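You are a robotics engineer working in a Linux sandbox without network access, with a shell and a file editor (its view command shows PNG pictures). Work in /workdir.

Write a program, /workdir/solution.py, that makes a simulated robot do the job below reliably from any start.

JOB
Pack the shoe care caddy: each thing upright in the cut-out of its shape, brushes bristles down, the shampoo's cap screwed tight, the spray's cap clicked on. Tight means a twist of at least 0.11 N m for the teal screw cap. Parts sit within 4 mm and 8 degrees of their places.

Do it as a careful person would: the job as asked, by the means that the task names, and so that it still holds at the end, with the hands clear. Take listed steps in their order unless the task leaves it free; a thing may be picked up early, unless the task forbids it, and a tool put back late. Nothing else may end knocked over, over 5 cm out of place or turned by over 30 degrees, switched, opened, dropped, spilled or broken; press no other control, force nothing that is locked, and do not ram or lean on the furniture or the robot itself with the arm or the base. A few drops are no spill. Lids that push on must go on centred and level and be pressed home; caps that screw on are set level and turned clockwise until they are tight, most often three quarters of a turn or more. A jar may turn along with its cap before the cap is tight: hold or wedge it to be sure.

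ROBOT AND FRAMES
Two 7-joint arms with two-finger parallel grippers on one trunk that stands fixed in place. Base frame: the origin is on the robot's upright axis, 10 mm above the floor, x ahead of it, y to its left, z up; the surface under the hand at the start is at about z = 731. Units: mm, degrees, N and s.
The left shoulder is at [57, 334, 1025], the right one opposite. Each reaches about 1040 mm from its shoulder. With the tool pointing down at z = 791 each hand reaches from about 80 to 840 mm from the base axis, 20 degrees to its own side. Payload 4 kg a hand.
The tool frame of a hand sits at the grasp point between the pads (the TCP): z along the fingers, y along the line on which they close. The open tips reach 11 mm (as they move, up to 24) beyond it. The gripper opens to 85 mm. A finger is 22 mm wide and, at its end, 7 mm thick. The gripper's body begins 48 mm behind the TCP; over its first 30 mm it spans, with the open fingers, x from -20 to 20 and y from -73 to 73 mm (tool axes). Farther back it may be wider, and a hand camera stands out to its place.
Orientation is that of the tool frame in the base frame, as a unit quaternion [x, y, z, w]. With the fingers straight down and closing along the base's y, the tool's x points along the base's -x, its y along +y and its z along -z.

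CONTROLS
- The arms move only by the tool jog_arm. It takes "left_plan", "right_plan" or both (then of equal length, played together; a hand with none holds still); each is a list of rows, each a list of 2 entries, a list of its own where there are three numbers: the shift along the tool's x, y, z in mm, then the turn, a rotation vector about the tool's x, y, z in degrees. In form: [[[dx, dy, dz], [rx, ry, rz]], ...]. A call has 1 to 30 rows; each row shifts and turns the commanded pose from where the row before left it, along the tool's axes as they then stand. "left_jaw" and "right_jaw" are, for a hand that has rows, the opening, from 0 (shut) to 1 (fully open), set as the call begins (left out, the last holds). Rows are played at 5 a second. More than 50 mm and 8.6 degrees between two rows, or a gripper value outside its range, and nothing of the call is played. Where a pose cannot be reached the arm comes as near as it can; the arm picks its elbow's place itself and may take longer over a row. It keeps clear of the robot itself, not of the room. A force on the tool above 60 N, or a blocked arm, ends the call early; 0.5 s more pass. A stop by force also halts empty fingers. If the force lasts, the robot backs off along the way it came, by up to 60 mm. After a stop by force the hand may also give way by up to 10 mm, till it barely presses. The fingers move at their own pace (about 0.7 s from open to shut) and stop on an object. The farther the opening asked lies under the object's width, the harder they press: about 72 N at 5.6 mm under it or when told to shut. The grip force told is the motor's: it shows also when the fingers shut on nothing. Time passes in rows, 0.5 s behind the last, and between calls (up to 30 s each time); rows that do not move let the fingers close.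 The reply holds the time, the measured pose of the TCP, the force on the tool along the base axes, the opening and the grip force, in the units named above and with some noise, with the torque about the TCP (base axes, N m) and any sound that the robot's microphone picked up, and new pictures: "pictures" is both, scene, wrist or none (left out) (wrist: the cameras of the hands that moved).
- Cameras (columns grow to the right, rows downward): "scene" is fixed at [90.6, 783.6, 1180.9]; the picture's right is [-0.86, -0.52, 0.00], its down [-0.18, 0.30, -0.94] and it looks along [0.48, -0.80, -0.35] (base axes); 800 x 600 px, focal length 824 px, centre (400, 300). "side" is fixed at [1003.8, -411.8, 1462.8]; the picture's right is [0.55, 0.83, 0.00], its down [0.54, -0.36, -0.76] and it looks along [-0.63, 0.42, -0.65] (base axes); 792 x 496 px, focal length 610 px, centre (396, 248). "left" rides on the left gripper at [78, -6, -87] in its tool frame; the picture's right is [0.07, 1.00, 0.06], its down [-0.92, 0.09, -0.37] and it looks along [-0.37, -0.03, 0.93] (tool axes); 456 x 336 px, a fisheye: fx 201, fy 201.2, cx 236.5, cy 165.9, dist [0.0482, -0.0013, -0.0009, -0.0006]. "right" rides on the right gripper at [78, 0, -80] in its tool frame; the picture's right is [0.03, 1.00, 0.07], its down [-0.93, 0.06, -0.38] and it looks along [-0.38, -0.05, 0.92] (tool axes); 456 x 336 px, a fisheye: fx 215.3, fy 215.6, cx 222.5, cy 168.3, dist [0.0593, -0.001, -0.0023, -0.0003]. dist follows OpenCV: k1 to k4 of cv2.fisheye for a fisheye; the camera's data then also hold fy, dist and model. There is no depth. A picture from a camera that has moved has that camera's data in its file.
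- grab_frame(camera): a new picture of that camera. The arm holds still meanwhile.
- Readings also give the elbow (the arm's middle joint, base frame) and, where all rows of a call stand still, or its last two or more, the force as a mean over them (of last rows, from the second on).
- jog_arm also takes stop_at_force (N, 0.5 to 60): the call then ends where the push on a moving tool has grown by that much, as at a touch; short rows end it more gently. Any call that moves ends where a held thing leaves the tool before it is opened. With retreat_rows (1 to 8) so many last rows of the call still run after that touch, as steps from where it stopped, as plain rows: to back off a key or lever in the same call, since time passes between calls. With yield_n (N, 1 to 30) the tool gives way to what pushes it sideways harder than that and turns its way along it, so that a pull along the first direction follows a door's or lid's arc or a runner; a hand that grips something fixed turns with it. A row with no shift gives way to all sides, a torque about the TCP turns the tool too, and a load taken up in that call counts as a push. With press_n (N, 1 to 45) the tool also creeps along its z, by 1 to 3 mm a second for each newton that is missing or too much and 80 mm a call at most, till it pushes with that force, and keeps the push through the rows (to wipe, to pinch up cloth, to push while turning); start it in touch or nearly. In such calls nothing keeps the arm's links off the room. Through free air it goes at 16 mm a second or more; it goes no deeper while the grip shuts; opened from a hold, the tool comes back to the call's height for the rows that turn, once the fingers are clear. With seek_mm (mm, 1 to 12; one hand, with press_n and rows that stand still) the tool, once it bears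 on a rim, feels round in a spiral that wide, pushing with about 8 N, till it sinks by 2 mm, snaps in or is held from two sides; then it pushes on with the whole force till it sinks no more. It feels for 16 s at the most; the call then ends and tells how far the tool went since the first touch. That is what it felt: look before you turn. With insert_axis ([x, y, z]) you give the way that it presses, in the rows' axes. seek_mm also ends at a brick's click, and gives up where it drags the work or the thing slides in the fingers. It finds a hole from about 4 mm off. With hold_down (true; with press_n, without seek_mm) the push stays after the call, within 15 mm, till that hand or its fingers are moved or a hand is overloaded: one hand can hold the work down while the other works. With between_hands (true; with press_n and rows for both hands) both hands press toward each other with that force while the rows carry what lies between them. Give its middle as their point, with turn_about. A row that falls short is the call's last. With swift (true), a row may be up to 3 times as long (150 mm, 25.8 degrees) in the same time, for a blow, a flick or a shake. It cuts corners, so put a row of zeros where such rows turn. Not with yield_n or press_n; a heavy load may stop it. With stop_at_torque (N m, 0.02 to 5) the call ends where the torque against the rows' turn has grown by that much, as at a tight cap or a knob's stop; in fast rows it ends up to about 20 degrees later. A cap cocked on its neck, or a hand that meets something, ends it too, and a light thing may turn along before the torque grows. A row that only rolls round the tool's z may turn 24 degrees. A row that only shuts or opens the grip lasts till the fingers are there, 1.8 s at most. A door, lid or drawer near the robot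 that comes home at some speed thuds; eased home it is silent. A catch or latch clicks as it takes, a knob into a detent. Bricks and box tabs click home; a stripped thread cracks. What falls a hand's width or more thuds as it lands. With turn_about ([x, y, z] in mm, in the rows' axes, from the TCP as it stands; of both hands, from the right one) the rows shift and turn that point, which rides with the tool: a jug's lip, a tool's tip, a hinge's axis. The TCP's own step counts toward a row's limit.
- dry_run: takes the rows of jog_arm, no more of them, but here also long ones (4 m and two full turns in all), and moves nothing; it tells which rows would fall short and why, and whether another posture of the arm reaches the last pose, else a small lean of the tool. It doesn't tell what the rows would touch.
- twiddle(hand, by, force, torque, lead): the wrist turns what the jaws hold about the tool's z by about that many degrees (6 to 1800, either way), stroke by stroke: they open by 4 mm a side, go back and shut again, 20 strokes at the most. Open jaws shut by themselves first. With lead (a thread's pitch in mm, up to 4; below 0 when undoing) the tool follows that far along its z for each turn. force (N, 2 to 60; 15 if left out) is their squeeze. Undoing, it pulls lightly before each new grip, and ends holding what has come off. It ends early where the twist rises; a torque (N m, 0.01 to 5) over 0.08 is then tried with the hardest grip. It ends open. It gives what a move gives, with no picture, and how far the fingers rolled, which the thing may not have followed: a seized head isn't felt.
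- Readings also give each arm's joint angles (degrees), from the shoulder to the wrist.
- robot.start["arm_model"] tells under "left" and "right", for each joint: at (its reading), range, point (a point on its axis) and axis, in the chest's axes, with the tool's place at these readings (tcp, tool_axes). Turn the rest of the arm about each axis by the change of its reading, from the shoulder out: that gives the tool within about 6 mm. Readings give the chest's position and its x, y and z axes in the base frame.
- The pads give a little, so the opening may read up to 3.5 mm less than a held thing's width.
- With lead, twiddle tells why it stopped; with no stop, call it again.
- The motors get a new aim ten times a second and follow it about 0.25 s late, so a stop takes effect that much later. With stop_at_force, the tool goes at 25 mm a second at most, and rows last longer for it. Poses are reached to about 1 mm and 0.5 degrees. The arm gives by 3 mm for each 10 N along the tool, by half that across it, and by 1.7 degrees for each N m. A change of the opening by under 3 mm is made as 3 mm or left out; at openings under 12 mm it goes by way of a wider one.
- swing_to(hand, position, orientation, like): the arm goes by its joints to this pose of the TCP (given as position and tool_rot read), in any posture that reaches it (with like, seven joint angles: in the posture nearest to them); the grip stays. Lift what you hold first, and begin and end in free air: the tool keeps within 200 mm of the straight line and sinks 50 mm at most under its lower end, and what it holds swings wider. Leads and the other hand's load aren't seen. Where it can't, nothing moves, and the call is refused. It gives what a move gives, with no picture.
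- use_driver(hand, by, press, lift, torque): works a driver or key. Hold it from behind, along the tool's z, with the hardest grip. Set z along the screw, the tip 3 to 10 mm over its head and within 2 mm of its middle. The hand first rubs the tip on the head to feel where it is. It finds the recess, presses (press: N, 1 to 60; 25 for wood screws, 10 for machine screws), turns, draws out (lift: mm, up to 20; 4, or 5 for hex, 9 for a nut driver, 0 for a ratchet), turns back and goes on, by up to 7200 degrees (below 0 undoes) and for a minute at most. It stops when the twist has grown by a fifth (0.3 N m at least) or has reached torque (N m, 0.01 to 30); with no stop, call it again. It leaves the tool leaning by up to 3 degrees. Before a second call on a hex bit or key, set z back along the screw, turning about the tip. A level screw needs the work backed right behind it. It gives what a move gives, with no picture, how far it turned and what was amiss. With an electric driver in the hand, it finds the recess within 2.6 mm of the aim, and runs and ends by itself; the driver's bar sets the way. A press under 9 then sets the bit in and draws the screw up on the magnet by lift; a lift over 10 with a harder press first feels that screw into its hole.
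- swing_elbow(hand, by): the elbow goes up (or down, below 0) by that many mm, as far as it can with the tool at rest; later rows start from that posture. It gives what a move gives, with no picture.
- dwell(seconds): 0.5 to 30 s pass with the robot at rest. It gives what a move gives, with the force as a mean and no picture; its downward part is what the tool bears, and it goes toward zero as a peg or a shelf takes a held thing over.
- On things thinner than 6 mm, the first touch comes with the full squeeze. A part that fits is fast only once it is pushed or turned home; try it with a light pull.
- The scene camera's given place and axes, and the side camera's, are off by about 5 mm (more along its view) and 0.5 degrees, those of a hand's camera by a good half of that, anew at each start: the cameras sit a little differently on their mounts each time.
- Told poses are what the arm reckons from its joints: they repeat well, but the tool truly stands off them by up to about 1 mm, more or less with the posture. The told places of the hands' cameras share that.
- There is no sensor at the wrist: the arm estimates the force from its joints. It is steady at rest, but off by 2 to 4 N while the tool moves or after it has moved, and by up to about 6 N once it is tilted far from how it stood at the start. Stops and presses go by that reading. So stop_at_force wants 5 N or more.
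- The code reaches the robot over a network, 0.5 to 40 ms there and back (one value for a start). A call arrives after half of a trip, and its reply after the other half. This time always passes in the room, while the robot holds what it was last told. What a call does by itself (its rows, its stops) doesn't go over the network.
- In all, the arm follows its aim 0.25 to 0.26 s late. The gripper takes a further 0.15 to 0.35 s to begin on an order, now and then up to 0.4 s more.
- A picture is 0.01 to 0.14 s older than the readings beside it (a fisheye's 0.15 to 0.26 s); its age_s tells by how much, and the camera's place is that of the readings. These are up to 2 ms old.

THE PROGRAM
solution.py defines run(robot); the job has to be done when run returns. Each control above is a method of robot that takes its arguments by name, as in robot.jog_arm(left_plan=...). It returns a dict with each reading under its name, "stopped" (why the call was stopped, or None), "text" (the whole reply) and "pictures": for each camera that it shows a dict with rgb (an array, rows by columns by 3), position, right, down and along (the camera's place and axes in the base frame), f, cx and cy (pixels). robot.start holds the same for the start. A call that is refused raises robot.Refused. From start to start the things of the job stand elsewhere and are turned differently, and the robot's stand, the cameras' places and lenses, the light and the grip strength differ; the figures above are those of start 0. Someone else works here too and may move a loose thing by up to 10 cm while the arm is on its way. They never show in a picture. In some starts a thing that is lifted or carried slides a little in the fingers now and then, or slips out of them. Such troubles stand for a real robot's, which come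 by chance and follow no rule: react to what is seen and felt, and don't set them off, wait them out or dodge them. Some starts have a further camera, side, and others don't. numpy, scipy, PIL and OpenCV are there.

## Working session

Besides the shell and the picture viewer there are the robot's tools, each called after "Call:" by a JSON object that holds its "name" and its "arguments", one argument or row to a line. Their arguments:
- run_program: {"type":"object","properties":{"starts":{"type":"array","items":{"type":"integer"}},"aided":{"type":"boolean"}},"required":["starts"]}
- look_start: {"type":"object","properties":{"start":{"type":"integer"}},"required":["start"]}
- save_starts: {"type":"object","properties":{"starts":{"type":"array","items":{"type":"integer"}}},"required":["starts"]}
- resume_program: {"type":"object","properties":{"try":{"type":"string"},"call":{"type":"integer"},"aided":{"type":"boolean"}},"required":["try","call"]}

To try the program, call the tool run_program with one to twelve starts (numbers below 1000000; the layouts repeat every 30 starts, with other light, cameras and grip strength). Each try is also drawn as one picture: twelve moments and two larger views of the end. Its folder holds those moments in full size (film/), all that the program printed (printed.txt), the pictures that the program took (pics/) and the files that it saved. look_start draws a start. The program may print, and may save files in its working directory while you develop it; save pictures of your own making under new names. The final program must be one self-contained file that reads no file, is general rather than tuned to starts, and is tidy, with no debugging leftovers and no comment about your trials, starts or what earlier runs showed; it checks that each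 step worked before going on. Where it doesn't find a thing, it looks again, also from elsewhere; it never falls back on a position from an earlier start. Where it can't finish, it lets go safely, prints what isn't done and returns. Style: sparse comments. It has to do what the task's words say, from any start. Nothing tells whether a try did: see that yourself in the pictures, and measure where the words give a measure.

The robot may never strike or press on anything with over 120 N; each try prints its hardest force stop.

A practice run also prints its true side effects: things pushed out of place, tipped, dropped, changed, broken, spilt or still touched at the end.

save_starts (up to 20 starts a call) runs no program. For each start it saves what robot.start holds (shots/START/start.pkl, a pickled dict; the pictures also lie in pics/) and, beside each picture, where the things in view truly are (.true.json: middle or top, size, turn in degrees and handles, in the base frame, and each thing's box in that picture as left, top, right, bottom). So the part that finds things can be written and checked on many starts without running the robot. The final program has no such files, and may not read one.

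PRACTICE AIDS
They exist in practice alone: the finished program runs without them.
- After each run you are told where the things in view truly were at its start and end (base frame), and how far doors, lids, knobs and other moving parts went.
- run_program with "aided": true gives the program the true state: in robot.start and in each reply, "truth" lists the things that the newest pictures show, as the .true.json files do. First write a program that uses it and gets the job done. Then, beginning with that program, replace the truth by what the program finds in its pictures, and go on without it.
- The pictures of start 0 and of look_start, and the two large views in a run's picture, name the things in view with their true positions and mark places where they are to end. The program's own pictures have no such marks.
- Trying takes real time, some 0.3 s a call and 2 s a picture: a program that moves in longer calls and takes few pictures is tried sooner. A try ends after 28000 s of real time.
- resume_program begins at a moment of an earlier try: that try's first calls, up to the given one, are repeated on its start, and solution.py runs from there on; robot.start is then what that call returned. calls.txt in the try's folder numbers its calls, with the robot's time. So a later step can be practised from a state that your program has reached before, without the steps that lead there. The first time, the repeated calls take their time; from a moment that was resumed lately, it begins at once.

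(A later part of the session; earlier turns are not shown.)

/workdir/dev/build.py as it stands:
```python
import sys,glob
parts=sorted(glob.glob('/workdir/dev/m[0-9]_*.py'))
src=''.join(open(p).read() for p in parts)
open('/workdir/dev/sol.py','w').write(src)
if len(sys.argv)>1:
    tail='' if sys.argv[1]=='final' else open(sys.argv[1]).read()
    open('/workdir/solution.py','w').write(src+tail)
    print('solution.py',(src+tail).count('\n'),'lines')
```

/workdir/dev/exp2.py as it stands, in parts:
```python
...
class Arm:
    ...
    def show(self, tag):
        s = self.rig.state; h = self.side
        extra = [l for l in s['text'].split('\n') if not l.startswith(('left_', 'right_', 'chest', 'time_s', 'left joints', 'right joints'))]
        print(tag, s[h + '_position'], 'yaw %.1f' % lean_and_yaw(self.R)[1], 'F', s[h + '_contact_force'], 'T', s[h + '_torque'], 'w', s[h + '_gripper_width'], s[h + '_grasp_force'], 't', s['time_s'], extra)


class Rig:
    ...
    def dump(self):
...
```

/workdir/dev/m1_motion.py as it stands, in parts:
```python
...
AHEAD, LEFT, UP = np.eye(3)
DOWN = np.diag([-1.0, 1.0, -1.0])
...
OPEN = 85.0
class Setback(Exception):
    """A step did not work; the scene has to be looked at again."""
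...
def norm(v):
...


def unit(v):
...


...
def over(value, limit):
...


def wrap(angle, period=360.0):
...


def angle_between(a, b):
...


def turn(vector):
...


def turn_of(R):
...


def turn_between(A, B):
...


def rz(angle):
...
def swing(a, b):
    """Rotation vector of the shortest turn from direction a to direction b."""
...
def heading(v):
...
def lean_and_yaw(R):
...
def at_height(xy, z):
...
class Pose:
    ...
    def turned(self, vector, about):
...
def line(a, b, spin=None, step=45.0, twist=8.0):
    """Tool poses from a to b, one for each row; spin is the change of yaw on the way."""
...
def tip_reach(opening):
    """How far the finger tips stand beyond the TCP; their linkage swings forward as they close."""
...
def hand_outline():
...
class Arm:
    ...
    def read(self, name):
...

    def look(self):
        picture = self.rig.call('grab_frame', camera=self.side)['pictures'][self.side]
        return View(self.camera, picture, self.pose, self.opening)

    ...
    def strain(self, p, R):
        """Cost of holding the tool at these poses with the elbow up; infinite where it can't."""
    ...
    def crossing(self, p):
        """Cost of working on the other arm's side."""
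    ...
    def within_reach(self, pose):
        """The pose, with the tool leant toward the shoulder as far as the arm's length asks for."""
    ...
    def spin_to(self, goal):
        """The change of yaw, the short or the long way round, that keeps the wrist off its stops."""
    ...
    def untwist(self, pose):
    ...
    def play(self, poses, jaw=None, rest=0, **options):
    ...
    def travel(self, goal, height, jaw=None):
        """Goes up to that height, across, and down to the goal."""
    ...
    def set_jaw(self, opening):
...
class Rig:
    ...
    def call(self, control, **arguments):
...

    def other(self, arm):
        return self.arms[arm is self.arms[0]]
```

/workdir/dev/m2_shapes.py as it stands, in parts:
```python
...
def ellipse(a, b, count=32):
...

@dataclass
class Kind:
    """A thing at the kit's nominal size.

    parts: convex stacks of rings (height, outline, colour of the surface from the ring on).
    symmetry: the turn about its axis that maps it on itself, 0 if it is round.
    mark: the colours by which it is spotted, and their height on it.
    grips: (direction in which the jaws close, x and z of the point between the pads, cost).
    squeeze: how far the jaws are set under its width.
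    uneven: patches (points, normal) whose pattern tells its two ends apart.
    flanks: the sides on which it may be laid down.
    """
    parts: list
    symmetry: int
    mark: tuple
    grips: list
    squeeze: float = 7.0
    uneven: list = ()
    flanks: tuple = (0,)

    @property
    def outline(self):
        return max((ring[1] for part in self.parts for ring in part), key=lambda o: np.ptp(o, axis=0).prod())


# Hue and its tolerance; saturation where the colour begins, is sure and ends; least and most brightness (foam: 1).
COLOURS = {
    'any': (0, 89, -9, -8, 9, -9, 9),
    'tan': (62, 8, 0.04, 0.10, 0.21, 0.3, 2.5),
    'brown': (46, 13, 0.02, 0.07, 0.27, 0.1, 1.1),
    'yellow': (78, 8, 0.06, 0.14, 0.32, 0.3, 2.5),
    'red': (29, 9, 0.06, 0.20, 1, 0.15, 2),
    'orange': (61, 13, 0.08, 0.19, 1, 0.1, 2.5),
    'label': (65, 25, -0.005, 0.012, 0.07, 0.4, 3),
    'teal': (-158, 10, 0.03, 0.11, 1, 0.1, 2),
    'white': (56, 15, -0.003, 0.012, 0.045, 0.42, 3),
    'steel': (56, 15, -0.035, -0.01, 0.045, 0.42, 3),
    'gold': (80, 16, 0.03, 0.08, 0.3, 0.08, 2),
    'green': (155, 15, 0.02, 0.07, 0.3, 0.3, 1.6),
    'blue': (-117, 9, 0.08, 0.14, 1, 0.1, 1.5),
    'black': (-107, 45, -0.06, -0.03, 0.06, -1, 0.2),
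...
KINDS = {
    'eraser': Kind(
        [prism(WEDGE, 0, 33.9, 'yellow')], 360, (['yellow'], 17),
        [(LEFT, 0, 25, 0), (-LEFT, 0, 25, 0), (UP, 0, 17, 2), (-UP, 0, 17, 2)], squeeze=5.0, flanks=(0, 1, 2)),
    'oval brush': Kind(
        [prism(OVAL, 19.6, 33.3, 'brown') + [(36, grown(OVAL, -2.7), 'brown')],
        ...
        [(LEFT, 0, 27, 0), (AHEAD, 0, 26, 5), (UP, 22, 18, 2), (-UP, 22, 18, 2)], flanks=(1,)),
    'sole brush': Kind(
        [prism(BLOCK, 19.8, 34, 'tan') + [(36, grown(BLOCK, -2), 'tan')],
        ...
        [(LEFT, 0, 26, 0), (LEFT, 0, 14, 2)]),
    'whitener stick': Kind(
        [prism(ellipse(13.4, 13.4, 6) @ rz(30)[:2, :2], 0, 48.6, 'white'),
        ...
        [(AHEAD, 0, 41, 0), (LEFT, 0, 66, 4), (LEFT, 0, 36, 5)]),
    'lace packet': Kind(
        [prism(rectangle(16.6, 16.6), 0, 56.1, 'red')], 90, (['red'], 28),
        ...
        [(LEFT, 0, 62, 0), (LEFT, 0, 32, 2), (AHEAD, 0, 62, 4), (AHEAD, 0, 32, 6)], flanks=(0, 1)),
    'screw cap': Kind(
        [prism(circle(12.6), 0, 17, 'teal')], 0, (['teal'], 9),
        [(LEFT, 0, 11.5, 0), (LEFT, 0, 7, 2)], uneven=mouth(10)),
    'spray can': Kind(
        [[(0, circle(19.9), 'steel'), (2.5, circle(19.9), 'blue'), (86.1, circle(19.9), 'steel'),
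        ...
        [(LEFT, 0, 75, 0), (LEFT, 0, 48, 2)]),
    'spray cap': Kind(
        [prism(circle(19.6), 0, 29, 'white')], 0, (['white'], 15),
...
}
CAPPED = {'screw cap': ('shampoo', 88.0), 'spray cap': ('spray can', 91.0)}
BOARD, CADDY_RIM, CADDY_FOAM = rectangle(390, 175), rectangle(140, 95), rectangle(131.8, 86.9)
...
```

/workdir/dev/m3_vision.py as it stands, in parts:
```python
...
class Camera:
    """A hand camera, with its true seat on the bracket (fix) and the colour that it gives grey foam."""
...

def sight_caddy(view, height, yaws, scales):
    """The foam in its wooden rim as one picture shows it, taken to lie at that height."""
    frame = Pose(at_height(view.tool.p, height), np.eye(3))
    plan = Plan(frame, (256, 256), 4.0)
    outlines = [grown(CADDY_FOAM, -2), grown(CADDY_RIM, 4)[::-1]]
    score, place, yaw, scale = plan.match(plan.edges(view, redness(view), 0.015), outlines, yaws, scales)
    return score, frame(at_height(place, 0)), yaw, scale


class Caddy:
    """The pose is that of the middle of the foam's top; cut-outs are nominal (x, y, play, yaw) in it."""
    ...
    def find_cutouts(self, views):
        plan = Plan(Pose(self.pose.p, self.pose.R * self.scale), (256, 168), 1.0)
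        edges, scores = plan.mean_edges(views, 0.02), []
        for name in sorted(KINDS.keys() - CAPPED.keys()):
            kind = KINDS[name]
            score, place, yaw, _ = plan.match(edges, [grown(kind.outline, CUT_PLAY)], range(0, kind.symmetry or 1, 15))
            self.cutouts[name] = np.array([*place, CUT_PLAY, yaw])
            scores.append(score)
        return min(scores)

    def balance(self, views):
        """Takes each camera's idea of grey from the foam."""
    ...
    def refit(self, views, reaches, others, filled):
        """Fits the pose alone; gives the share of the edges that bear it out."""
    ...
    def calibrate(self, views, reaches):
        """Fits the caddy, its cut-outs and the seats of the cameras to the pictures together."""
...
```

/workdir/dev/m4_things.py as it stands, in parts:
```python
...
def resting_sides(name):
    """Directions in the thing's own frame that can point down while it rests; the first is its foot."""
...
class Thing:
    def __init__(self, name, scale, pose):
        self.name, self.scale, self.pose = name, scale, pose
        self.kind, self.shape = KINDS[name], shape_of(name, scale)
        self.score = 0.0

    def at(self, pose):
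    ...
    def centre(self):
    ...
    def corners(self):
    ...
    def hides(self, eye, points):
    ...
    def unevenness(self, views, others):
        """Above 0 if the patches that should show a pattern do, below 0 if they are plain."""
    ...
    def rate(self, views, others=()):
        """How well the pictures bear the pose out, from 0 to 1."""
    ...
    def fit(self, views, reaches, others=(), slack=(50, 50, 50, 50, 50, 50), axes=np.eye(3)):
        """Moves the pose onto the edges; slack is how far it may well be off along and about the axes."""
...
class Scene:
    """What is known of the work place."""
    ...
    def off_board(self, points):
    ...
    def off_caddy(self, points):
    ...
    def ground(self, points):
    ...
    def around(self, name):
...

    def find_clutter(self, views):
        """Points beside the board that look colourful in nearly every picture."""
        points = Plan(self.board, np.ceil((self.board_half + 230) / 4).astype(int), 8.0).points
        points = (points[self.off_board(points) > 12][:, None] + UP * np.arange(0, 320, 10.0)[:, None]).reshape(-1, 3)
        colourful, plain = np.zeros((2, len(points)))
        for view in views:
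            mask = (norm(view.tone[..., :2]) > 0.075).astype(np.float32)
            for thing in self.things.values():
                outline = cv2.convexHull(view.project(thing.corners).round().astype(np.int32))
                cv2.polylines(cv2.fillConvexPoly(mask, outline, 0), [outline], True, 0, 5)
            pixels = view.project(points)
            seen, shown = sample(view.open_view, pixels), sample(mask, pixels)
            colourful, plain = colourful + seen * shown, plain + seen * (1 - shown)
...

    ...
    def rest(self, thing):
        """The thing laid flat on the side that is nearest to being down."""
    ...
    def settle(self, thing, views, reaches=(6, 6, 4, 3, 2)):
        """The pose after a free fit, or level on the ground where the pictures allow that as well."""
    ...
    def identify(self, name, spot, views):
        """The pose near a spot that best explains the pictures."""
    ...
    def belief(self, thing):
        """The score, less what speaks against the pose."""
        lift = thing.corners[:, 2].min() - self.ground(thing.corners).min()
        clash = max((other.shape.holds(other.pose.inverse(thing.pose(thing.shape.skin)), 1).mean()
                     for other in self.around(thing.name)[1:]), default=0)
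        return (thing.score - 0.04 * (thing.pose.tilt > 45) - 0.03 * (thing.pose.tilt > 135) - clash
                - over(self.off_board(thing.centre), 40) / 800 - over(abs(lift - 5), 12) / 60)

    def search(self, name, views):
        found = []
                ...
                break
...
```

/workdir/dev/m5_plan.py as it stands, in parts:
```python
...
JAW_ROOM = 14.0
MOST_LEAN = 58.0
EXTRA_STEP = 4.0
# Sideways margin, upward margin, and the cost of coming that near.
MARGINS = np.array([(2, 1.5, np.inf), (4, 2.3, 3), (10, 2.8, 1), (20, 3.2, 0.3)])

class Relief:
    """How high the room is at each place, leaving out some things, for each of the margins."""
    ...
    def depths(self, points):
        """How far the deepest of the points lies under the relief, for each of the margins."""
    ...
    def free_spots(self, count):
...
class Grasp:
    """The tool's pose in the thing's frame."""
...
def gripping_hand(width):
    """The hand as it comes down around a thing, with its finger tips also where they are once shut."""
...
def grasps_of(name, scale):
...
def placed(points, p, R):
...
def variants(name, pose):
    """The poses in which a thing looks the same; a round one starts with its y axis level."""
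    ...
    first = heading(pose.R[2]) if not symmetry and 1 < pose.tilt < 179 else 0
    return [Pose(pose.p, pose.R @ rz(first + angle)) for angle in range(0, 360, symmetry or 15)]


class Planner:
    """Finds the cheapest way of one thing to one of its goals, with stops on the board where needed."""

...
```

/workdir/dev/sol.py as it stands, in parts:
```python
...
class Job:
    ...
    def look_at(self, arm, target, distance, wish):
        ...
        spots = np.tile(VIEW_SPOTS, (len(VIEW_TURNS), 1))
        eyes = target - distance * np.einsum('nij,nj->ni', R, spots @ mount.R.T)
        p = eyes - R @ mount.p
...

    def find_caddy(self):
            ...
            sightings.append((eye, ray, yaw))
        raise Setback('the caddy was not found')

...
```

```bash
cd /workdir; export OMP_NUM_THREADS=1 OPENBLAS_NUM_THREADS=1; python - <<'E'
p='dev/m5_plan.py'; s=open(p).read()
a=s.index("class Planner:")
s=s[:a]+'''@dataclass
class Move:
    """Who takes a thing how, and the variants of its pose that the grasp fits before and after."""
    cost: float
    arm: Arm
    grasp: Grasp
    start: Pose
    end: Pose


class Planner:
    """Finds the cheapest way of one thing to a goal, with stops on the board where they are needed."""

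    def __init__(self, scene, arms, name, grasps=None):
        self.scene, self.arms, self.name = scene, arms, name
        self.grasps, self.relief = grasps or grasps_of(name, scene.scale), Relief(scene, [name])
        self.own = np.array([grasp.cost for grasp in self.grasps])
        self.onward, self.next = np.full((len(arms), len(self.grasps)), np.inf), {}

    def costs(self, pose, relief=None, easy_lean=30):
        """For each arm, grasp and variant of the thing's pose, the cost of having the hand there."""
        frames = np.array([variant.R for variant in variants(self.name, pose)])
        p = pose.p + np.array([frames @ grasp.pose.p for grasp in self.grasps])
        R = np.array([frames @ grasp.pose.R for grasp in self.grasps])
        lean, slant = angle_between(R[..., 2], -UP), np.abs(angle_between(R[..., 1], UP) - 90)
        costs = np.array([arm.strain(p, R) + arm.strain(p + 30 * UP, R) + arm.crossing(p)
                          + turn_between(R, arm.aim.R) / 900 for arm in self.arms])
        costs += np.where((lean < MOST_LEAN) & (slant < 31), (lean / easy_lean) ** 1.5 + (slant / 12) ** 2, np.inf)
        widths = np.array([grasp.width for grasp in self.grasps])
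        for width in set(widths):
            chosen = np.isfinite(costs).any(0) & (widths == width)[:, None]
            if chosen.any():
                costs[:, chosen] += (relief or self.relief).cost(placed(gripping_hand(width), p[chosen], R[chosen]))
        return costs

    def goal_costs(self, pose):
        return self.costs(pose, Relief(self.scene, [self.name, HOSTS.get(self.name)]), easy_lean=11)

    def offer(self, pose, costs, further):
        """Makes this pose the next place for the holds that reach a goal cheapest by way of it."""
        total, poses = costs.min(2) + self.own + further, variants(self.name, pose)
        for hold in zip(*np.nonzero(total < self.onward)):
            self.onward[hold], self.next[hold] = total[hold], poses[costs[hold].argmin()]

    def stands(self, lying):
        """Poses in which the thing can be put down on free parts of the board."""
        kind, sides = KINDS[self.name], resting_sides(self.name)
        turns = [rz(yaw) for yaw in range(0, kind.symmetry or 1, 30)]
        if lying:
            turns += [rz(yaw) @ turn(swing(sides[2 + i], -UP)) for i in kind.flanks for yaw in range(0, 360, 45)]
        for spot, R in product(self.relief.free_spots(12), turns):
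            thing = Thing(self.name, self.scene.scale, Pose(spot, R))
            thing.pose += at_height(spot - thing.centre, spot[2] - thing.corners[:, 2].min())
            if self.scene.off_board(thing.corners).max() < -20 and self.relief.depths(thing.points + 5 * UP).max() < 0:
                yield thing.pose

    def add_goal(self):
        goal = self.scene.goal(self.name)
        self.offer(goal, self.goal_costs(goal), 0)
        return self

    def add_stands(self, start):
        """Makes any free place a goal, except where the thing is."""
        for pose in self.stands(start.tilt > 45):
            if norm(pose.p - start.p) > 40:
                self.offer(pose, self.costs(pose), norm(pose.p - start.p) / 200 + pose.tilt / 20)
        return self

    def add_stops(self, start):
        stops = [(pose, self.costs(pose)) for pose in self.stands(start.tilt > 45)]
        for _, (pose, costs) in product(range(3), stops):
            detour = (norm(pose.p - start.p) + norm(pose.p - self.scene.caddy.pose.p)) / 400
            self.offer(pose, costs, (costs.min(2) + self.onward).min() + EXTRA_STEP + detour)

    def best_end(self):
        return self.next.get(np.unravel_index(self.onward.argmin(), self.onward.shape))

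    def choose(self, start):
        costs = self.costs(start)
        if (costs.min(2) + self.onward).min() > self.onward.min() + EXTRA_STEP:
            self.add_stops(start)
        costs += self.onward[..., None]
        arm, grasp, variant = np.unravel_index(costs.argmin(), costs.shape)
        return Move(costs.min(), self.arms[arm], self.grasps[grasp], variants(self.name, start)[variant],
                    self.next.get((arm, grasp)))

    def stroke(self, pose, steps):
        """The cheapest hold on a round thing in its place, and how far it can be turned clockwise with it."""
        costs = self.goal_costs(pose) + self.own[:, None]
        worst = np.maximum.accumulate([np.roll(costs, step, 2) for step in range(max(steps) + 1)])
        costs = np.array([worst[step] + 30 / (step + 1) for step in steps])
        step, arm, grasp, variant = np.unravel_index(costs.argmin(), costs.shape)
        start = variants(self.name, pose)[variant]
        return Move(costs.min(), self.arms[arm], self.grasps[grasp], start, start), steps[step] * ROUND_STEP
'''
s=s.replace("range(0, 360, symmetry or 15)]","range(0, 360, symmetry or ROUND_STEP)]").replace("EXTRA_STEP = 4.0\n","EXTRA_STEP = 4.0\nROUND_STEP = 15\n")
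open(p,'w').write(s)

p='dev/m2_shapes.py'; s=open(p).read()
s=s.replace("CAPPED = {'screw cap': ('shampoo', 88.0), 'spray cap': ('spray can', 91.0)}","HOSTS = {'screw cap': 'shampoo', 'spray cap': 'spray can'}\nCAP_SEATS = {'screw cap': 88.0, 'spray cap': 91.0}\nCAP_TRAVEL = {'screw cap': 6.0, 'spray cap': 1.5}")
open(p,'w').write(s)
p='dev/m3_vision.py'; s=open(p).read()
s=s.replace("CAPPED.keys()","HOSTS.keys()")
open(p,'w').write(s)

p='dev/m4_things.py'; s=open(p).read()
s=s.replace('''    @property
    def flipped(self):''','''    @property
    def points(self):
        return self.pose(np.concatenate([self.shape.corners, self.shape.skin]))

    @property
    def flipped(self):''')
s=s.replace('''    def find_clutter(self, views):''','''    def goal(self, name):
        if name not in HOSTS:
            return self.caddy.seat(name)
        return Pose(self.things[HOSTS[name]].pose(UP * CAP_SEATS[name] * self.scale), self.caddy.pose.R)

    def in_place(self, thing, rise=0.0):
        """Whether the thing sits at its goal, or up to `rise` above it."""
        miss, symmetry = self.goal(thing.name).inverse @ thing.pose, thing.kind.symmetry
        askew = abs(wrap(heading(miss.R[:, 0]), symmetry)) if symmetry > 60 else 0
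        return norm(miss(thing.shape.centre)[:2]) < 3.5 and -4 < miss.p[2] < 3.5 + rise and miss.tilt < 7 and askew < 7

    def follow_caddy(self, views, guess=None):
        """Fits the caddy's pose anew, and moves what it carries along; false if it isn't there."""
        before, things = self.caddy.pose, list(self.things.values())
        riders = {thing: before.inverse @ thing.pose for thing in things
                  if self.off_caddy(thing.centre) < 0 and not thing.held}

        def put(pose):
            self.caddy.pose = pose
            for thing, seat in riders.items():
                thing.pose = pose @ seat

        put(guess or before)
        reaches = (8, 5, 3, 2, 1.5) if guess else (3, 2, 1.5)
        found = self.caddy.refit(views, reaches, things, {thing.name for thing in riders}) > 0.7
        put(self.caddy.pose if found else before)
        return found

    def find_clutter(self, views):''')
s=s.replace("        self.score = 0.0\n","        self.score, self.held = 0.0, False\n")
s=s.replace('''        lift = thing.corners[:, 2].min() - self.ground(thing.corners).min()
''','''        lift = thing.corners[:, 2].min() - self.ground(thing.corners).min()
        sink = 18 if self.off_caddy(thing.centre) < 0 else 7
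        afloat = 0 if thing.name in HOSTS and lift > 60 else over(lift, 17) + over(-lift, sink)
''').replace("over(abs(lift - 5), 12) / 60)","afloat / 60)")
a=s.index("    def search(self, name, views):")
s=s[:a]+'''    def search(self, name, views, rejected=()):
        found = []
        for spot in self.spots(name, views, 8):
            thing = self.identify(name, spot, views)
            if thing and all(norm(thing.centre - other.centre) > 20 for other in rejected):
                found.append(thing)
                if self.belief(thing) > 0.68:
                    break
        return max(found, key=self.belief, default=None)

    def right_way(self, thing, views):
        """Settles which end is the top, where the outline leaves that open."""
        flipped, others = thing.flipped, self.around(thing.name)
        if thing.kind.uneven or thing.name == 'eraser':
            gain = flipped.unevenness(views, others) - thing.unevenness(views, others)
            if gain > 0.03 * thing.pose.R[2, 2]:
                thing.pose = flipped.pose
        return thing
'''
open(p,'w').write(s)
E
cat > dev/m6_task.py <<'E'


# ---------------------------------------------------------------- looking

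VIEW_TURNS = np.array([turn(at_height(lean, 0)) @ rz(yaw) @ DOWN for yaw in range(0, 360, 30)
                       for lean in [(0, 0), *ellipse(15, 15, 8), *ellipse(30, 30, 8)]])
VIEW_SPOTS = unit([(x, y, 1) for x in (-0.5, 0, 0.5) for y in (-0.4, -0.2, 0)])
SEARCH_ORDER = ['lace packet', 'shampoo', 'whitener stick', 'sole brush', 'eraser', 'wax tin', 'oval brush',
                'screw cap', 'spray can', 'spray cap']


class Lookout:
    """Moves the cameras about, with the hands above the ceiling, and keeps the scene up to date."""

    def __init__(self, rig):
        self.rig, self.arms = rig, rig.arms
        self.ceiling = max(arm.pose.p[2] for arm in self.arms) - 100
        self.scene = None

    def rest_pose(self, arm):
        return Pose(np.array([430, np.sign(arm.shoulder[1]) * 520, self.ceiling + 130]), rz(180) @ DOWN)

    def park(self, arm):
        if norm(arm.aim.p[:2] - self.rest_pose(arm).p[:2]) > 20 or arm.aim.p[2] < self.ceiling + 60:
            arm.travel(self.rest_pose(arm), self.ceiling + 30)
        if arm.twisted:
            arm.untwist(self.rest_pose(arm))

    def send(self, arm, pose, jaw):
        """Brings an empty hand to a pose from above, with the other arm out of the way."""
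        self.park(self.rig.other(arm))
        if arm.twisted:
            self.park(arm)
        if arm.aim.p[2] < self.ceiling:
            arm.move(Pose(at_height(arm.aim.p, self.ceiling + 30), arm.aim.R))
        if arm.travel(pose, self.ceiling + 30, jaw)['stopped']:
            raise Setback('the hand met something on its way')

    def look_at(self, arm, target, distance, wish):
        """Takes a picture of the target from the free pose that best meets wish(eyes, turns)."""
        mount = arm.camera.mount
        R = np.repeat(VIEW_TURNS, len(VIEW_SPOTS), 0)
        spots = np.tile(VIEW_SPOTS, (len(VIEW_TURNS), 1))
        eyes = target - distance * np.einsum('nij,nj->ni', R, spots @ mount.R.T)
        p = eyes - R @ mount.p
        hand = placed(hand_outline(), p, R)
        lift = over(self.ceiling, hand[..., 2].min(1))
        p, eyes = p + lift[:, None] * UP, eyes + lift[:, None] * UP
        overhang = self.scene.off_board(hand).max(1) - over(self.scene.off_board(target), -20)
        cost = (arm.strain(p, R) + arm.crossing(p) + wish(eyes, R) + lift / 25 + over(overhang, 20) ** 2 / 1500
                + turn_between(R, arm.aim.R) / 150 + angle_between(spots, [0, -0.2, 1]) / 60)
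        self.send(arm, Pose(p[cost.argmin()], R[cost.argmin()]), OPEN)
        return arm.look()

    def look_around(self, target, bearings, slant, distance=200, name=None):
        arm = min(self.arms, key=lambda arm: norm(arm.shoulder - target) + 0.2 * norm(arm.aim.p - target))
        others, views = self.scene.around(name)[1:] if name else [], []
        for bearing in bearings:
            way = rz(bearing) @ turn(slant * LEFT) @ UP
            views.append(self.look_at(arm, target, distance, lambda eyes, _: (
                angle_between(eyes - target, way) / 8 + sum(3 * other.hides(target, eyes) for other in others))))
        return views

    def sweep(self, arm):
        """Pictures of the arm's half of the board."""
        side, views = np.sign(arm.shoulder[1] * self.scene.board.R[1, 0]), []
        for along_board, across_board in ((0.45, -0.75), (0.95, -0.7), (0.95, 0.7), (0.3, 0.75)):
            spot = self.scene.board(at_height(self.scene.board_half * (side * along_board, across_board), 0))
            views.append(self.look_at(arm, spot, 330, lambda eyes, _: angle_between(eyes - spot, UP) / 12))
        return views

    def find_caddy(self, views):
        arm, sightings = self.arms[1], []
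        for x, y, rise in ((520, -230, 0), (520, 60, 0), (520, -90, 70), (400, -350, 70), (400, 200, 70)):
            self.send(arm, Pose(np.array([x, y, self.ceiling + 120 + rise]), turn(-10 * LEFT) @ rz(180) @ DOWN), OPEN)
            views.append(arm.look())
            score, place, yaw, scale = sight_caddy(views[-1], self.ceiling - 190, 1.04 ** np.arange(-8, 9))
            eye, ray = views[-1].pose.p, place - views[-1].pose.p
            for other_eye, other_ray, other_yaw in sightings:
                shares, miss, *_ = np.linalg.lstsq(np.c_[ray, -other_ray], other_eye - eye, rcond=None)
                if score > 0.5 and miss.sum() < 20 ** 2 and abs(wrap(yaw - other_yaw, 180)) < 7:
                    caddy = Caddy(Pose(eye + shares[0] * ray, rz(yaw)), scale * shares[0])
                    if caddy.calibrate(views, (8, 6, 4, 3, 2)) > 0.6 and 0.8 < caddy.scale < 1.2:
                        return caddy
            sightings.append((eye, ray, yaw))
        raise Setback('the caddy was not found')

    def survey(self):
        """Finds the caddy, calibrates the cameras on it, and finds all that stands around it."""
        views = []
        for arm in self.arms:
            arm.camera = Camera(arm.camera.mount)
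        caddy = self.find_caddy(views)
        self.scene, self.ceiling = Scene(caddy, views), caddy.foot + 155 * caddy.scale
        for arm in self.arms[::-1]:
            ahead = rz(heading(caddy.pose.p - arm.shoulder))
            for yaw, lean in ((0, (0, -15)), (90, (-25, -15)), (270, (25, -15)), (180, (0, 0))):
                wanted = turn(ahead @ at_height(lean, 0)) @ rz(np.sign(arm.shoulder[1]) * yaw) @ DOWN
                views.append(self.look_at(arm, caddy.pose.p, 250, lambda _, R: turn_between(R, wanted) / 15))
            views += self.sweep(arm)
        caddy.calibrate(views, (8, 6, 4, 3, 2))
        if caddy.find_cutouts(views) < 0.6 or caddy.calibrate(views, (3, 2, 2, 1.5)) < 0.9:
            raise Setback('the pictures of the caddy disagree')
        caddy.balance(views)
        self.scene = Scene(caddy, views)
        for name in SEARCH_ORDER:
            if thing := self.scene.search(name, views):
                self.scene.things[name] = thing
        for name in SEARCH_ORDER:
            if name not in self.scene.things or self.scene.belief(self.scene.things[name]) < 0.55:
                with suppress(Setback):
                    views += self.locate(name)[1]
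        for thing in self.scene.things.values():
            if self.scene.off_board(thing.centre) > 0:
                views += self.look_around(thing.centre, (0, 120, 240), 18)
        self.scene.find_clutter(views)

    def recover_caddy(self, view):
        """Looks for the caddy all over a picture."""
        caddy = self.scene.caddy
        score, place, yaw, _ = sight_caddy(view, caddy.pose.p[2], [caddy.scale])
        yaw = heading(caddy.pose.R[:, 0]) + wrap(yaw - heading(caddy.pose.R[:, 0]), 180)
        return score > 0.25 and self.scene.follow_caddy([view], Pose(place, rz(yaw)))

    def check_caddy(self):
        for bearing in (180, 90, 270):
            view, = self.look_around(self.scene.caddy.pose.p, [bearing], 12, 300)
            if self.scene.follow_caddy([view]) or self.recover_caddy(view):
                return view
        raise Setback('the caddy was not found')

    def examine(self, lead):
        """The thing as close pictures around a lead show it."""
        scene = self.scene
        views = self.look_around(lead.centre, (60, 180, 300), 30, name=lead.name)
        if scene.off_caddy(lead.centre) < 0 and not scene.follow_caddy(views):
            self.check_caddy()
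        thing = scene.settle(lead, views)
        if scene.belief(thing) < 0.6:
            found = [thing, scene.search(lead.name, views)]
            thing = max(filter(None, found), key=lambda other: scene.belief(other) + 0.04 * (other is thing))
        if thing.pose.tilt > 45 and scene.belief(thing) > 0.3 and norm(thing.centre - lead.centre) < 40:
            views += self.look_around(thing.centre, heading(thing.pose.R[:, 2]) + np.arange(4) * 90, 42, name=lead.name)
            thing = scene.settle(thing, views)
        return scene.right_way(thing, views), views

    def locate(self, name):
        """Where the thing is now, and the pictures that show it; looks all over if it has gone."""
        scene, doubtful = self.scene, {}
        lead = scene.things.get(name)
        for _ in range(4):
            if lead is None:
                views = [*self.sweep(self.arms[0]), self.check_caddy(), *self.sweep(self.arms[1])]
                if (lead := scene.search(name, views, doubtful)) is None:
                    continue
            thing, views = self.examine(lead)
            if norm(thing.centre - lead.centre) > 40 and scene.belief(thing) > 0.3:
                lead = thing
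                continue
            doubtful[thing], lead = views, None
            if scene.belief(thing) > 0.45:
                break
        thing = max(doubtful, key=scene.belief, default=None)
        if thing is None or scene.belief(thing) < 0.33:
            raise Setback(f'the {name} was not found')
        scene.things[name] = thing
        return thing, doubtful[thing]

    def track(self, arm, thing, views):
        """Sharpens the thing's pose with a picture from where the hand is."""
        view, others = arm.look(), self.scene.around(thing.name)
        seen = thing.at(thing.pose).fit([view], (4, 3, 2), others, (50, 50, 0.5, 0.5, 0.5, 50))
        if norm(seen.corners - thing.corners).mean() > 4 or seen.rate([view], others) < 0.3:
            raise Setback(f'the {thing.name} is no longer where it was')
        tipping = 0.01 if self.scene.rest(thing)[1] < 1 else 3
        views.append(view)
        thing.fit(views, (2, 1.5), others, (50, 50, 1, tipping, tipping, 50))


# ---------------------------------------------------------------- packing

@dataclass
class Hold:
    """A thing in the hand: its pose in the tool frame, and the pose that it seems to have to the camera."""
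    thing: Thing
    width: float
    pose: Pose
    seems: Pose


class Job:
    def __init__(self, robot):
        self.rig = Rig(robot)
        self.arms, self.lookout = self.rig.arms, Lookout(self.rig)
        self.done, self.fastened, self.troubles = set(), set(), {}

    @property
    def scene(self):
        return self.lookout.scene

    def reach_for(self, thing, move, views):
        """Brings the open fingers down around the thing, looking at it on the way."""
        arm, grasp, thing.pose = move.arm, move.grasp, move.start
        lowest = (thing.pose @ grasp.pose)(gripping_hand(grasp.width))[:, 2].min()
        clear = UP * (thing.corners[:, 2].max() - lowest + 6)
        self.lookout.send(arm, thing.pose @ grasp.pose + clear + 40 * UP, grasp.width + JAW_ROOM)
        self.lookout.track(arm, thing, views)
        arm.move(thing.pose @ grasp.pose + clear, rest=1)
        self.lookout.track(arm, thing, views)
        if arm.move(thing.pose @ grasp.pose, step=5, rest=1, stop_at_force=7)['stopped']:
            if arm.pose.p[2] - (thing.pose @ grasp.pose).p[2] > 3:
                raise Setback(f'the fingers met something on their way to the {thing.name}')
            arm.move(arm.aim + 2 * UP)
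        else:
            self.lookout.track(arm, thing, views)
            arm.move(thing.pose @ grasp.pose, stop_at_force=7)

    def grip(self, arm, thing, width):
        arm.set_jaw(width - thing.kind.squeeze)
        if not arm.grips(width):
            raise Setback(f'the fingers did not close on the {thing.name}')

    def pick(self, thing, move, views):
        arm, grasp = move.arm, move.grasp
        self.reach_for(thing, move, views)
        self.grip(arm, thing, grasp.width)
        # The pads centre and square the thing; along them it stays where it was.
        miss = arm.pose.inverse @ thing.pose @ grasp.pose
        pose = Pose(miss.p * [1, 0, 1], turn(turn_of(miss.R) * LEFT)) @ grasp.pose.inverse
        arm.hold, thing.held = Hold(thing, grasp.width, pose, pose), True
        arm.hold.seems = self.see_hold(arm, arm.look(), [pose])[0]
        self.fastened.discard(thing.name)

    def see_hold(self, arm, view, guesses):
        """The held thing's pose in the tool frame as a picture shows it, and its score."""
        found = [arm.hold.thing.at(view.tool @ guess) for guess in guesses]
        for thing in found:
            thing.fit([view], (5, 4, 3, 2, 1.5), (), (6, 0.5, 6, 0.5, 8, 0.5), view.tool.R).rate([view])
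        best = max(found, key=lambda thing: thing.score + 0.04 * (thing is found[0]))
        return view.tool.inverse @ best.pose, best.score

    def check_hold(self, arm, view):
        """Follows the thing if it has slid in the fingers."""
        hold, pads = arm.hold, UP * (tip_reach(arm.hold.width) - 8)
        guesses = [hold.seems.turned(angle * LEFT, pads) + np.array([x, 0, z])
                   for x, z, angle in product((0, -6, 6), (0, 8), (0, -12, 12))]
        seems, score = self.see_hold(arm, view, guesses)
        if score > 0.3 and norm(seems(hold.thing.shape.corners) - hold.seems(hold.thing.shape.corners)).mean() > 1.2:
            hold.pose, hold.seems = seems @ hold.seems.inverse @ hold.pose, seems
        hold.thing.pose = view.tool @ hold.pose

    def still_held(self, arm):
        hold = arm.hold
        hold.thing.pose = arm.pose @ hold.pose
        if not arm.grips(hold.width):
            arm.hold, hold.thing.held = None, False
            hold.thing.pose += UP * (self.scene.ground(hold.thing.centre) - hold.thing.corners[:, 2].min())
            raise Setback(f'the {hold.thing.name} slipped out of the fingers')

    def carry(self, arm, end):
        """Brings the held thing to just above a pose, no higher than what is on the way asks for."""
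        hold, relief = arm.hold, Relief(self.scene, [arm.hold.thing.name])
        goal = end @ hold.pose.inverse + UP * (relief.depths(hold.thing.at(end).points)[0] + 12)
        bulk = np.concatenate([gripping_hand(hold.width), hold.thing.at(hold.pose).points])
        way = line(arm.aim, goal, arm.spin_to(goal), step=15)
        margin = 0 if len(way) < 3 else -1
        height = max(pose.p[2] + relief.depths(arm.within_reach(pose)(bulk))[margin] for pose in [arm.aim, *way]) + 12
        stopped = arm.travel(goal, height)['stopped']
        self.still_held(arm)
        if stopped:
            raise Setback(f'the {hold.thing.name} met something on its way')

    def lower(self, arm, end):
        """Lowers the held thing till it bears on something; gives how far above the pose that is."""
        goal = end @ arm.hold.pose.inverse
        for _ in range(2):
            arm.move(Pose(at_height(goal.p, arm.aim.p[2]), goal.R))
        arm.move(goal + -8 * UP, step=2.5, stop_at_force=6)
        self.still_held(arm)
        return arm.pose.p[2] - goal.p[2]

    def insert(self, arm, end):
        rise = CAP_TRAVEL.get(arm.hold.thing.name, 1) + 3
        if self.lower(arm, end) > rise:
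            arm.play([], rest=3, press_n=10, seek_mm=4, insert_axis=(-arm.aim.R[2]).tolist())
            self.still_held(arm)
        return arm.hold.thing.pose.p[2] - end.p[2] <= rise

    def planner_for(self, arm):
        return Planner(self.scene, [arm], arm.hold.thing.name, [Grasp(arm.hold.pose.inverse, arm.hold.width, 0)])

    def deliver(self, arm):
        """Puts the held thing into its cut-out or onto its neck."""
        thing = arm.hold.thing
        for _ in range(5):
            if (end := self.planner_for(arm).add_goal().best_end()) is None:
                break
            self.carry(arm, end)
            view = arm.look()
            self.check_hold(arm, view)
            if not self.scene.follow_caddy([view]):
                arm.move(arm.aim + UP * (self.lookout.ceiling - thing.corners[:, 2].min()), rest=1)
                self.still_held(arm)
                if not self.lookout.recover_caddy(arm.look()):
                    break
                continue
            end = min(variants(thing.name, self.scene.goal(thing.name)), key=lambda pose: turn_between(pose.R, end.R))
            if norm((thing.at(end).corners - thing.corners)[:, :2]).max() < 4:
                if self.insert(arm, end):
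                    return
                arm.move(arm.aim + 15 * UP)
        raise Setback(f'the {thing.name} did not go into its place')

    def set_down(self, arm, end):
        for _ in range(3):
            self.carry(arm, end)
            before = arm.hold.pose
            self.check_hold(arm, arm.look())
            if arm.hold.pose is before:
                break
        self.lower(arm, end)

    def release(self, arm):
        if arm.hold:
            arm.hold.thing.held = False
        arm.hold = None
        if arm.aim.p[2] < self.lookout.ceiling + 20:
            arm.set_jaw(arm.opening + JAW_ROOM * (arm.read('grasp_force') > 2))
            arm.move(Pose(at_height(arm.aim.p, self.lookout.ceiling + 30), arm.aim.R), step=25)

    def shift(self, thing, move, views):
        self.pick(thing, move, views)
        if norm(move.end.p - self.scene.goal(thing.name).p) < 1:
            self.deliver(move.arm)
        else:
            self.set_down(move.arm, move.end)
        self.release(move.arm)

    def make_room(self, thing):
        """Moves the loose neighbour that is most in the way to a free place."""
        places = np.array([thing.centre, self.scene.goal(thing.name).p])
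        loose = [other for other in self.scene.around(thing.name)[1:] if other.name not in self.done]
        gaps = [norm((other.corners[:, None] - places)[..., :2]).min() - other.shape.height / 3 for other in loose]
        if min(gaps, default=np.inf) > 60:
            raise Setback(f'there is no way to take the {thing.name} to its place')
        other, views = self.lookout.locate(loose[np.argmin(gaps)].name)
        move = Planner(self.scene, self.arms, other.name).add_stands(other.pose).choose(other.pose)
        if np.isinf(move.cost):
            raise Setback(f'the {other.name} is in the way')
        self.shift(other, move, views)

    def screw_tight(self, cap, views):
        """Turns the cap clockwise, stroke by stroke, till it holds a twist well above what is asked."""
        upright = [grasp for grasp in grasps_of(cap.name, cap.scale) if grasp.cost < 1]
        move, angle = Planner(self.scene, self.arms, cap.name, upright).stroke(Pose(cap.pose.p, np.eye(3)), range(2, 13))
        if np.isinf(move.cost):
            raise Setback('there is no room to turn the screw cap')
        arm = move.arm
        self.reach_for(cap, move, views)
        start, axis = arm.aim, cap.centre
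        for _ in range(int(1100 / angle) + 3):
            self.grip(arm, cap, move.grasp.width)
            poses = [start.turned(-step * UP, axis) for step in np.arange(3, angle + 1, 3)]
            stopped = arm.play(poses, press_n=6, insert_axis=(-start.R[2]).tolist(), stop_at_torque=0.25)['stopped']
            loaded = self.rig.call('dwell', seconds=0.5)[f'{arm.side}_torque'][2]
            arm.set_jaw(move.grasp.width + JAW_ROOM)
            twist = loaded - self.rig.call('dwell', seconds=0.5)[f'{arm.side}_torque'][2]
            print('twist', twist, stopped)
            if stopped and twist > 0.15:
                return
            start = Pose(at_height(start.p, arm.pose.p[2]), start.R)
            back = -wrap(lean_and_yaw(arm.aim.R)[1] - lean_and_yaw(start.R)[1] + 90) + 90
            arm.play([start.turned(-step * UP, axis) for step in np.linspace(back, 0, int(abs(back) / 8) + 2)[1:]])
        raise Setback('the screw cap did not get tight')

    def press_home(self, cap):
        """Presses on the middle of the cap with the shut finger tips till it clicks."""
        tips = []
        for lean in (0, 15, -15, 30, -30):
            R = turn(lean * LEFT) @ DOWN
            tips.append(Grasp(Pose(UP * cap.shape.height - R @ [-11 * np.sign(R[2, 0]), 0, tip_reach(0)], R), 0.0, 0))
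        move, _ = Planner(self.scene, self.arms, cap.name, tips).stroke(Pose(cap.pose.p, np.eye(3)), [0])
        if np.isinf(move.cost):
            raise Setback('the spray cap is out of reach')
        arm, goal = move.arm, move.start @ move.grasp.pose
        self.lookout.send(arm, goal + 15 * UP, 4)
        self.lookout.track(arm, cap, [])
        arm.move(goal + -6 * UP, step=2.5, stop_at_force=6)
        for force in (15, 28, 42):
            if not self.rig.heard('snap'):
                arm.play([], rest=6, press_n=force, insert_axis=(-arm.aim.R[2]).tolist())
        arm.move(goal + 40 * UP, step=15)
        if not self.rig.heard('snap'):
            raise Setback('the spray cap did not click')

    def advance(self, name):
        """Looks at a thing and takes the next step with it."""
        thing, views = self.lookout.locate(name)
        if name in HOSTS and name not in self.fastened and self.scene.in_place(thing, CAP_TRAVEL[name]):
            if name == 'screw cap':
                self.screw_tight(thing, views)
            elif not self.rig.heard('snap'):
                self.press_home(thing)
            self.fastened.add(name)
        elif self.scene.in_place(thing):
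            self.done.add(name)
        else:
            move = Planner(self.scene, self.arms, name).add_goal().choose(thing.pose)
            if np.isfinite(move.cost):
                self.shift(thing, move, views)
            else:
                self.make_room(thing)

    def let_go(self):
        """Sets down what a hand still holds and lifts the hands clear."""
        for arm in self.arms:
            with suppress(Setback, self.rig.robot.Refused):
                if arm.hold:
                    thing = arm.hold.thing
                    below = thing.pose + UP * (self.scene.ground(thing.centre) - thing.corners[:, 2].min())
                    self.set_down(arm, self.planner_for(arm).add_stands(thing.pose).best_end() or below)
            self.release(arm)

    def attempt(self, subject, step, *arguments):
        try:
            step(*arguments)
        except (Setback, self.rig.robot.Refused) as trouble:
            self.troubles[subject] = str(trouble)
            self.let_go()
            return False
        return True

    def review(self):
        """Takes off the done list whatever the pictures no longer show in its place."""
        self.lookout.check_caddy()
        views = self.lookout.look_around(self.scene.caddy.pose.p, (45, 135, 225, 315), 28, 270)
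        for name in list(self.done):
            thing = self.scene.settle(self.scene.things[name], views, (3, 2))
            if thing.score < 0.35 or not self.scene.in_place(thing):
                self.done.discard(name)

    def pack(self):
        if not any(self.attempt('caddy', self.lookout.survey) for _ in range(3)):
            return
        for last_round in (False, False, True):
            for name, _ in product(KINDS, range(7)):
                if name not in self.done and (name not in HOSTS or HOSTS[name] in self.done):
                    self.attempt(name, self.advance, name)
            if last_round or self.attempt('caddy', self.review) and len(self.done) == len(KINDS):
                return

    def finish(self):
        self.let_go()
        for arm in self.arms:
            self.lookout.park(arm)
        for name in KINDS:
            if name not in self.done:
                print(f'Not done: {name} ({self.troubles.get(name) or self.troubles.get("caddy", "not in its place")}).')
        if len(self.done) == len(KINDS):
            print('The caddy is packed and both caps are on.')


def run(robot):
    job = Job(robot)
    try:
        job.pack()
    finally:
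        job.finish()
E
python - <<'E'
p='/workdir/dev/m1_motion.py'; s=open(p).read()
s=s.replace('''    def look(self):''','''    def grips(self, width):
        return abs(self.opening - width) < 4.5 and self.read('grasp_force') > 2

    def look(self):''')
s=s.replace('''    def other(self, arm):''','''    def heard(self, sound):
        return any(sound in row for row in self.sounds)

    def other(self, arm):''')
open(p,'w').write(s)
p='/workdir/dev/m3_vision.py'; s=open(p).read()
s=s.replace("def sight_caddy(view, height, yaws, scales):","def sight_caddy(view, height, scales):").replace("outlines, yaws, scales)\n    return score, frame","outlines, range(0, 180, 3), scales)\n    return score, frame")
open(p,'w').write(s)
E
cat > dev/tail_log.py <<'E'


# ---- dev logger
import pickle as _pk, traceback as _tb, time as _time, sys as _sys, functools as _ft
np.set_printoptions(suppress=True, precision=2, linewidth=220)
_TN={'shampoo':'shoe shampoo bottle','spray can':'rain guard spray can','whitener stick':'whitener stick','lace packet':'red lace packet','sole brush':'long sole brush','oval brush':'oval soft brush','eraser':'yellow suede eraser','wax tin':'leather wax tin','screw cap':'teal screw cap','spray cap':'white spray cap'}
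_REC, _TRUTH, _G, _LOG, _EV = [], {}, {'n': 0, 't': 0}, [], []
_print = print
def _log(*a):
    _LOG.append('%4d %6.1f ' % (_G['n'], _G['t']) + ' '.join(str(x) for x in a))
def print(*a):
    _log('#', *a); _EV.append(' '.join(str(x) for x in a)[:110])
_call = Rig.call
def _rcall(self, control, **a):
    try:
        r = _call(self, control, **a)
    except self.robot.Refused as e:
        _log('! REFUSED', control, e); _EV.append('refused ' + control); raise
    _G['n'] += 1; _G['t'] = r.get('time_s', _G['t'])
    _TRUTH.update({t['name']: t for t in r.get('truth') or []})
    if control == 'grab_frame':
        arm = self.arms[a['camera'] == 'right']; pic = dict(r['pictures'][a['camera']]); pic.pop('rgb')
        sc = _G['job'].scene
        _REC.append(dict(n=_G['n'], side=arm.side, pic=pic, tool=(arm.pose.p, arm.pose.R), opening=arm.opening, truth=dict(_TRUTH),
                         things={k: (t.pose.p, t.pose.R) for k, t in sc.things.items()} if sc else {}, cad=(sc.caddy.pose.p, sc.caddy.pose.R) if sc else None,
                         hold=arm.hold and (arm.hold.thing.name, arm.hold.pose.p, arm.hold.pose.R)))
        _log('.   look', arm.side)
    else:
        side = a.get('hand') or ('left' if 'left_plan' in a else 'right' if 'right_plan' in a else _G.get('side', 'left')); _G['side'] = side
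        arm = self.arms[side == 'right']
        extra = [l[:150] for l in r['text'].split('\n') if not l.startswith(('left_', 'right_', 'chest', 'time_s', 'left joints', 'right joints'))]
        lean, yaw = lean_and_yaw(arm.pose.R)
        opts = {k: round(v, 2) for k, v in a.items() if isinstance(v, (int, float))}
        _log('!  ' if extra else '.  ', control[:5], side[0], len(a.get(side + '_plan', ())), opts, arm.pose.p, 'yaw %.1f' % yaw, lean[:2].round(), 'F', arm.read('contact_force'), 'T', arm.read('torque'),
             'w', arm.opening, arm.read('grasp_force'), *extra, '| q', arm.read('joint angles').round())
        _EV.extend(l[:60] for l in extra if 'heard' in l or 'reach' in l or 'left the' in l or 'block' in l)
    return r
Rig.call = _rcall
def _err(th):
    t = _TRUTH.get(_TN[th.name]); s = '%s at %s tilt %.0f sc %.2f' % (th.name, th.centre.round(1), th.pose.tilt, th.score)
    if t: s += ' | err %s tilt %.0f yaw %.1f' % ((th.centre - t['centre']).round(1), t['tilt'], wrap(heading(th.pose.R[:, 0]) - t['yaw'], th.kind.symmetry) if th.kind.symmetry and t['tilt'] < 45 else 0)
    return s
def _wrap(cls, name, after=None, before=None):
    f = getattr(cls, name)
    @_ft.wraps(f)
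    def g(self, *a, **k):
        if before: _log('>', name, before(self, *a, **k))
        r = f(self, *a, **k)
        if after: _log('<', name, after(r, self, *a, **k))
        return r
    setattr(cls, name, g)
def _d(a, b):
    m = a.inverse @ b
    return '%s %s' % ((b.p - a.p).round(2), (a.R @ turn_of(m.R)).round(1))
def _miss(sc, th):
    if th.name in HOSTS and HOSTS[th.name] not in sc.things or sc.off_caddy(th.centre) > 0: return ''
    return 'goal miss %s' % (sc.goal(th.name).inverse @ th.pose).p.round(1)
_wrap(Lookout, 'examine', lambda r, s, lead: _err(r[0]) + ' belief %.2f ' % s.scene.belief(r[0]) + _miss(s.scene, r[0]))
_wrap(Lookout, 'track', lambda r, s, arm, th, v: _err(th))
_wrap(Lookout, 'sweep', before=lambda s, arm: arm.side)
_wrap(Lookout, 'recover_caddy', lambda r, *a: (_EV.append('recover caddy %s' % r), r))
_wrap(Lookout, 'survey', lambda r, s: 'scale %.3f ' % s.scene.scale + ' '.join('%s %.2f' % (k[-5:], s.scene.belief(t)) for k, t in s.scene.things.items()))
_wrap(Caddy, 'refit', lambda r, s, v, *a: '%.2f n %d %s yaw %.2f' % (r, len(v), s.pose.p, heading(s.pose.R[:, 0])))
_wrap(Job, 'see_hold', lambda r, s, arm, v, g: '%.2f vs pose %s vs seems %s ' % (r[1], _d(arm.hold.pose, r[0]), _d(arm.hold.seems, r[0])) + _err(arm.hold.thing.at(arm.pose @ arm.hold.pose)).split('|')[-1])
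_wrap(Job, 'lower', lambda r, s, arm, e: '%s gap %.1f' % (arm.hold.thing.name, r))
_wrap(Job, 'insert', lambda r, s, arm, e: '%s gap %.1f' % (r, arm.hold.thing.pose.p[2] - e.p[2]))
_wrap(Job, 'advance', before=lambda s, n: '=== ' + n)
_wrap(Job, 'make_room', before=lambda s, t: (_EV.append('make room ' + t.name), t.name))
_wrap(Job, 'review', lambda r, s: sorted(set(KINDS) - s.done))
_wrap(Job, 'reach_for', before=lambda s, th, m, v: '%s cost %.1f w %.1f grasp %s lean %.0f/%.0f end %s' % (m.arm.side, m.cost, m.grasp.width, m.grasp.pose.p.round(), angle_between((m.start @ m.grasp.pose).R[:, 2], -UP), angle_between((m.end @ m.grasp.pose).R[:, 2], -UP), m.end.p.round()))
def _sinit(self, text):
    Exception.__init__(self, text); _log('! SETBACK', text); _EV.append('%d SETBACK %s' % (_G['n'], text))
    _G['setbacks'] = _G.get('setbacks', 0) + 1
    if _G['setbacks'] > _LIMIT: raise RuntimeError('too many setbacks')
Setback.__init__ = _sinit
_LIMIT = 8
def _main(job):
    job.pack()
def run(robot):
    _TRUTH.update({t['name']: t for t in robot.start.get('truth') or []})
    t0 = _time.time(); job = _G['job'] = Job(robot)
    try:
        _main(job)
        job.finish()
    except Exception:
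        _log(_tb.format_exc()); _EV.append(_tb.format_exc()[-700:])
    sc = job.scene
    _pk.dump(dict(rec=_REC, cams={a.side: (a.camera.fix.p, a.camera.fix.R, a.camera.grey) for a in job.arms},
                  scene=sc and dict(scale=sc.scale, cutouts=sc.caddy.cutouts, board=(sc.board.p, sc.board.R, sc.board_half), clutter=sc.clutter)), open('rec.pkl', 'wb'))
    open('log.txt', 'w').write('\n'.join(_LOG) + '\n')
    _print('calls %d t %.0f real %.0f cpu %.0f |' % (_G['n'], _G['t'], _time.time() - t0, _time.process_time()), ' | '.join(_EV))
E
python dev/build.py dev/tail_log.py && python -c "import solution"; ls runs/012_start91/pics | head -5; head -8 runs/012_start91/calls.txt; du -sh runs; df -h /workdir | tail -1
```

```text
solution.py 1878 lines
000_left.json
000_left.png
000_right.json
000_right.png
000_scene.json
1 1.7 s swing_elbow
2 7.5 s jog_arm
3 13.4 s jog_arm
4 13.4 s grab_frame
5 16.6 s jog_arm
6 16.6 s grab_frame
7 23.2 s jog_arm
8 23.3 s grab_frame
639M	runs
/dev/vda        252G  2.3G   79G   3% /
```

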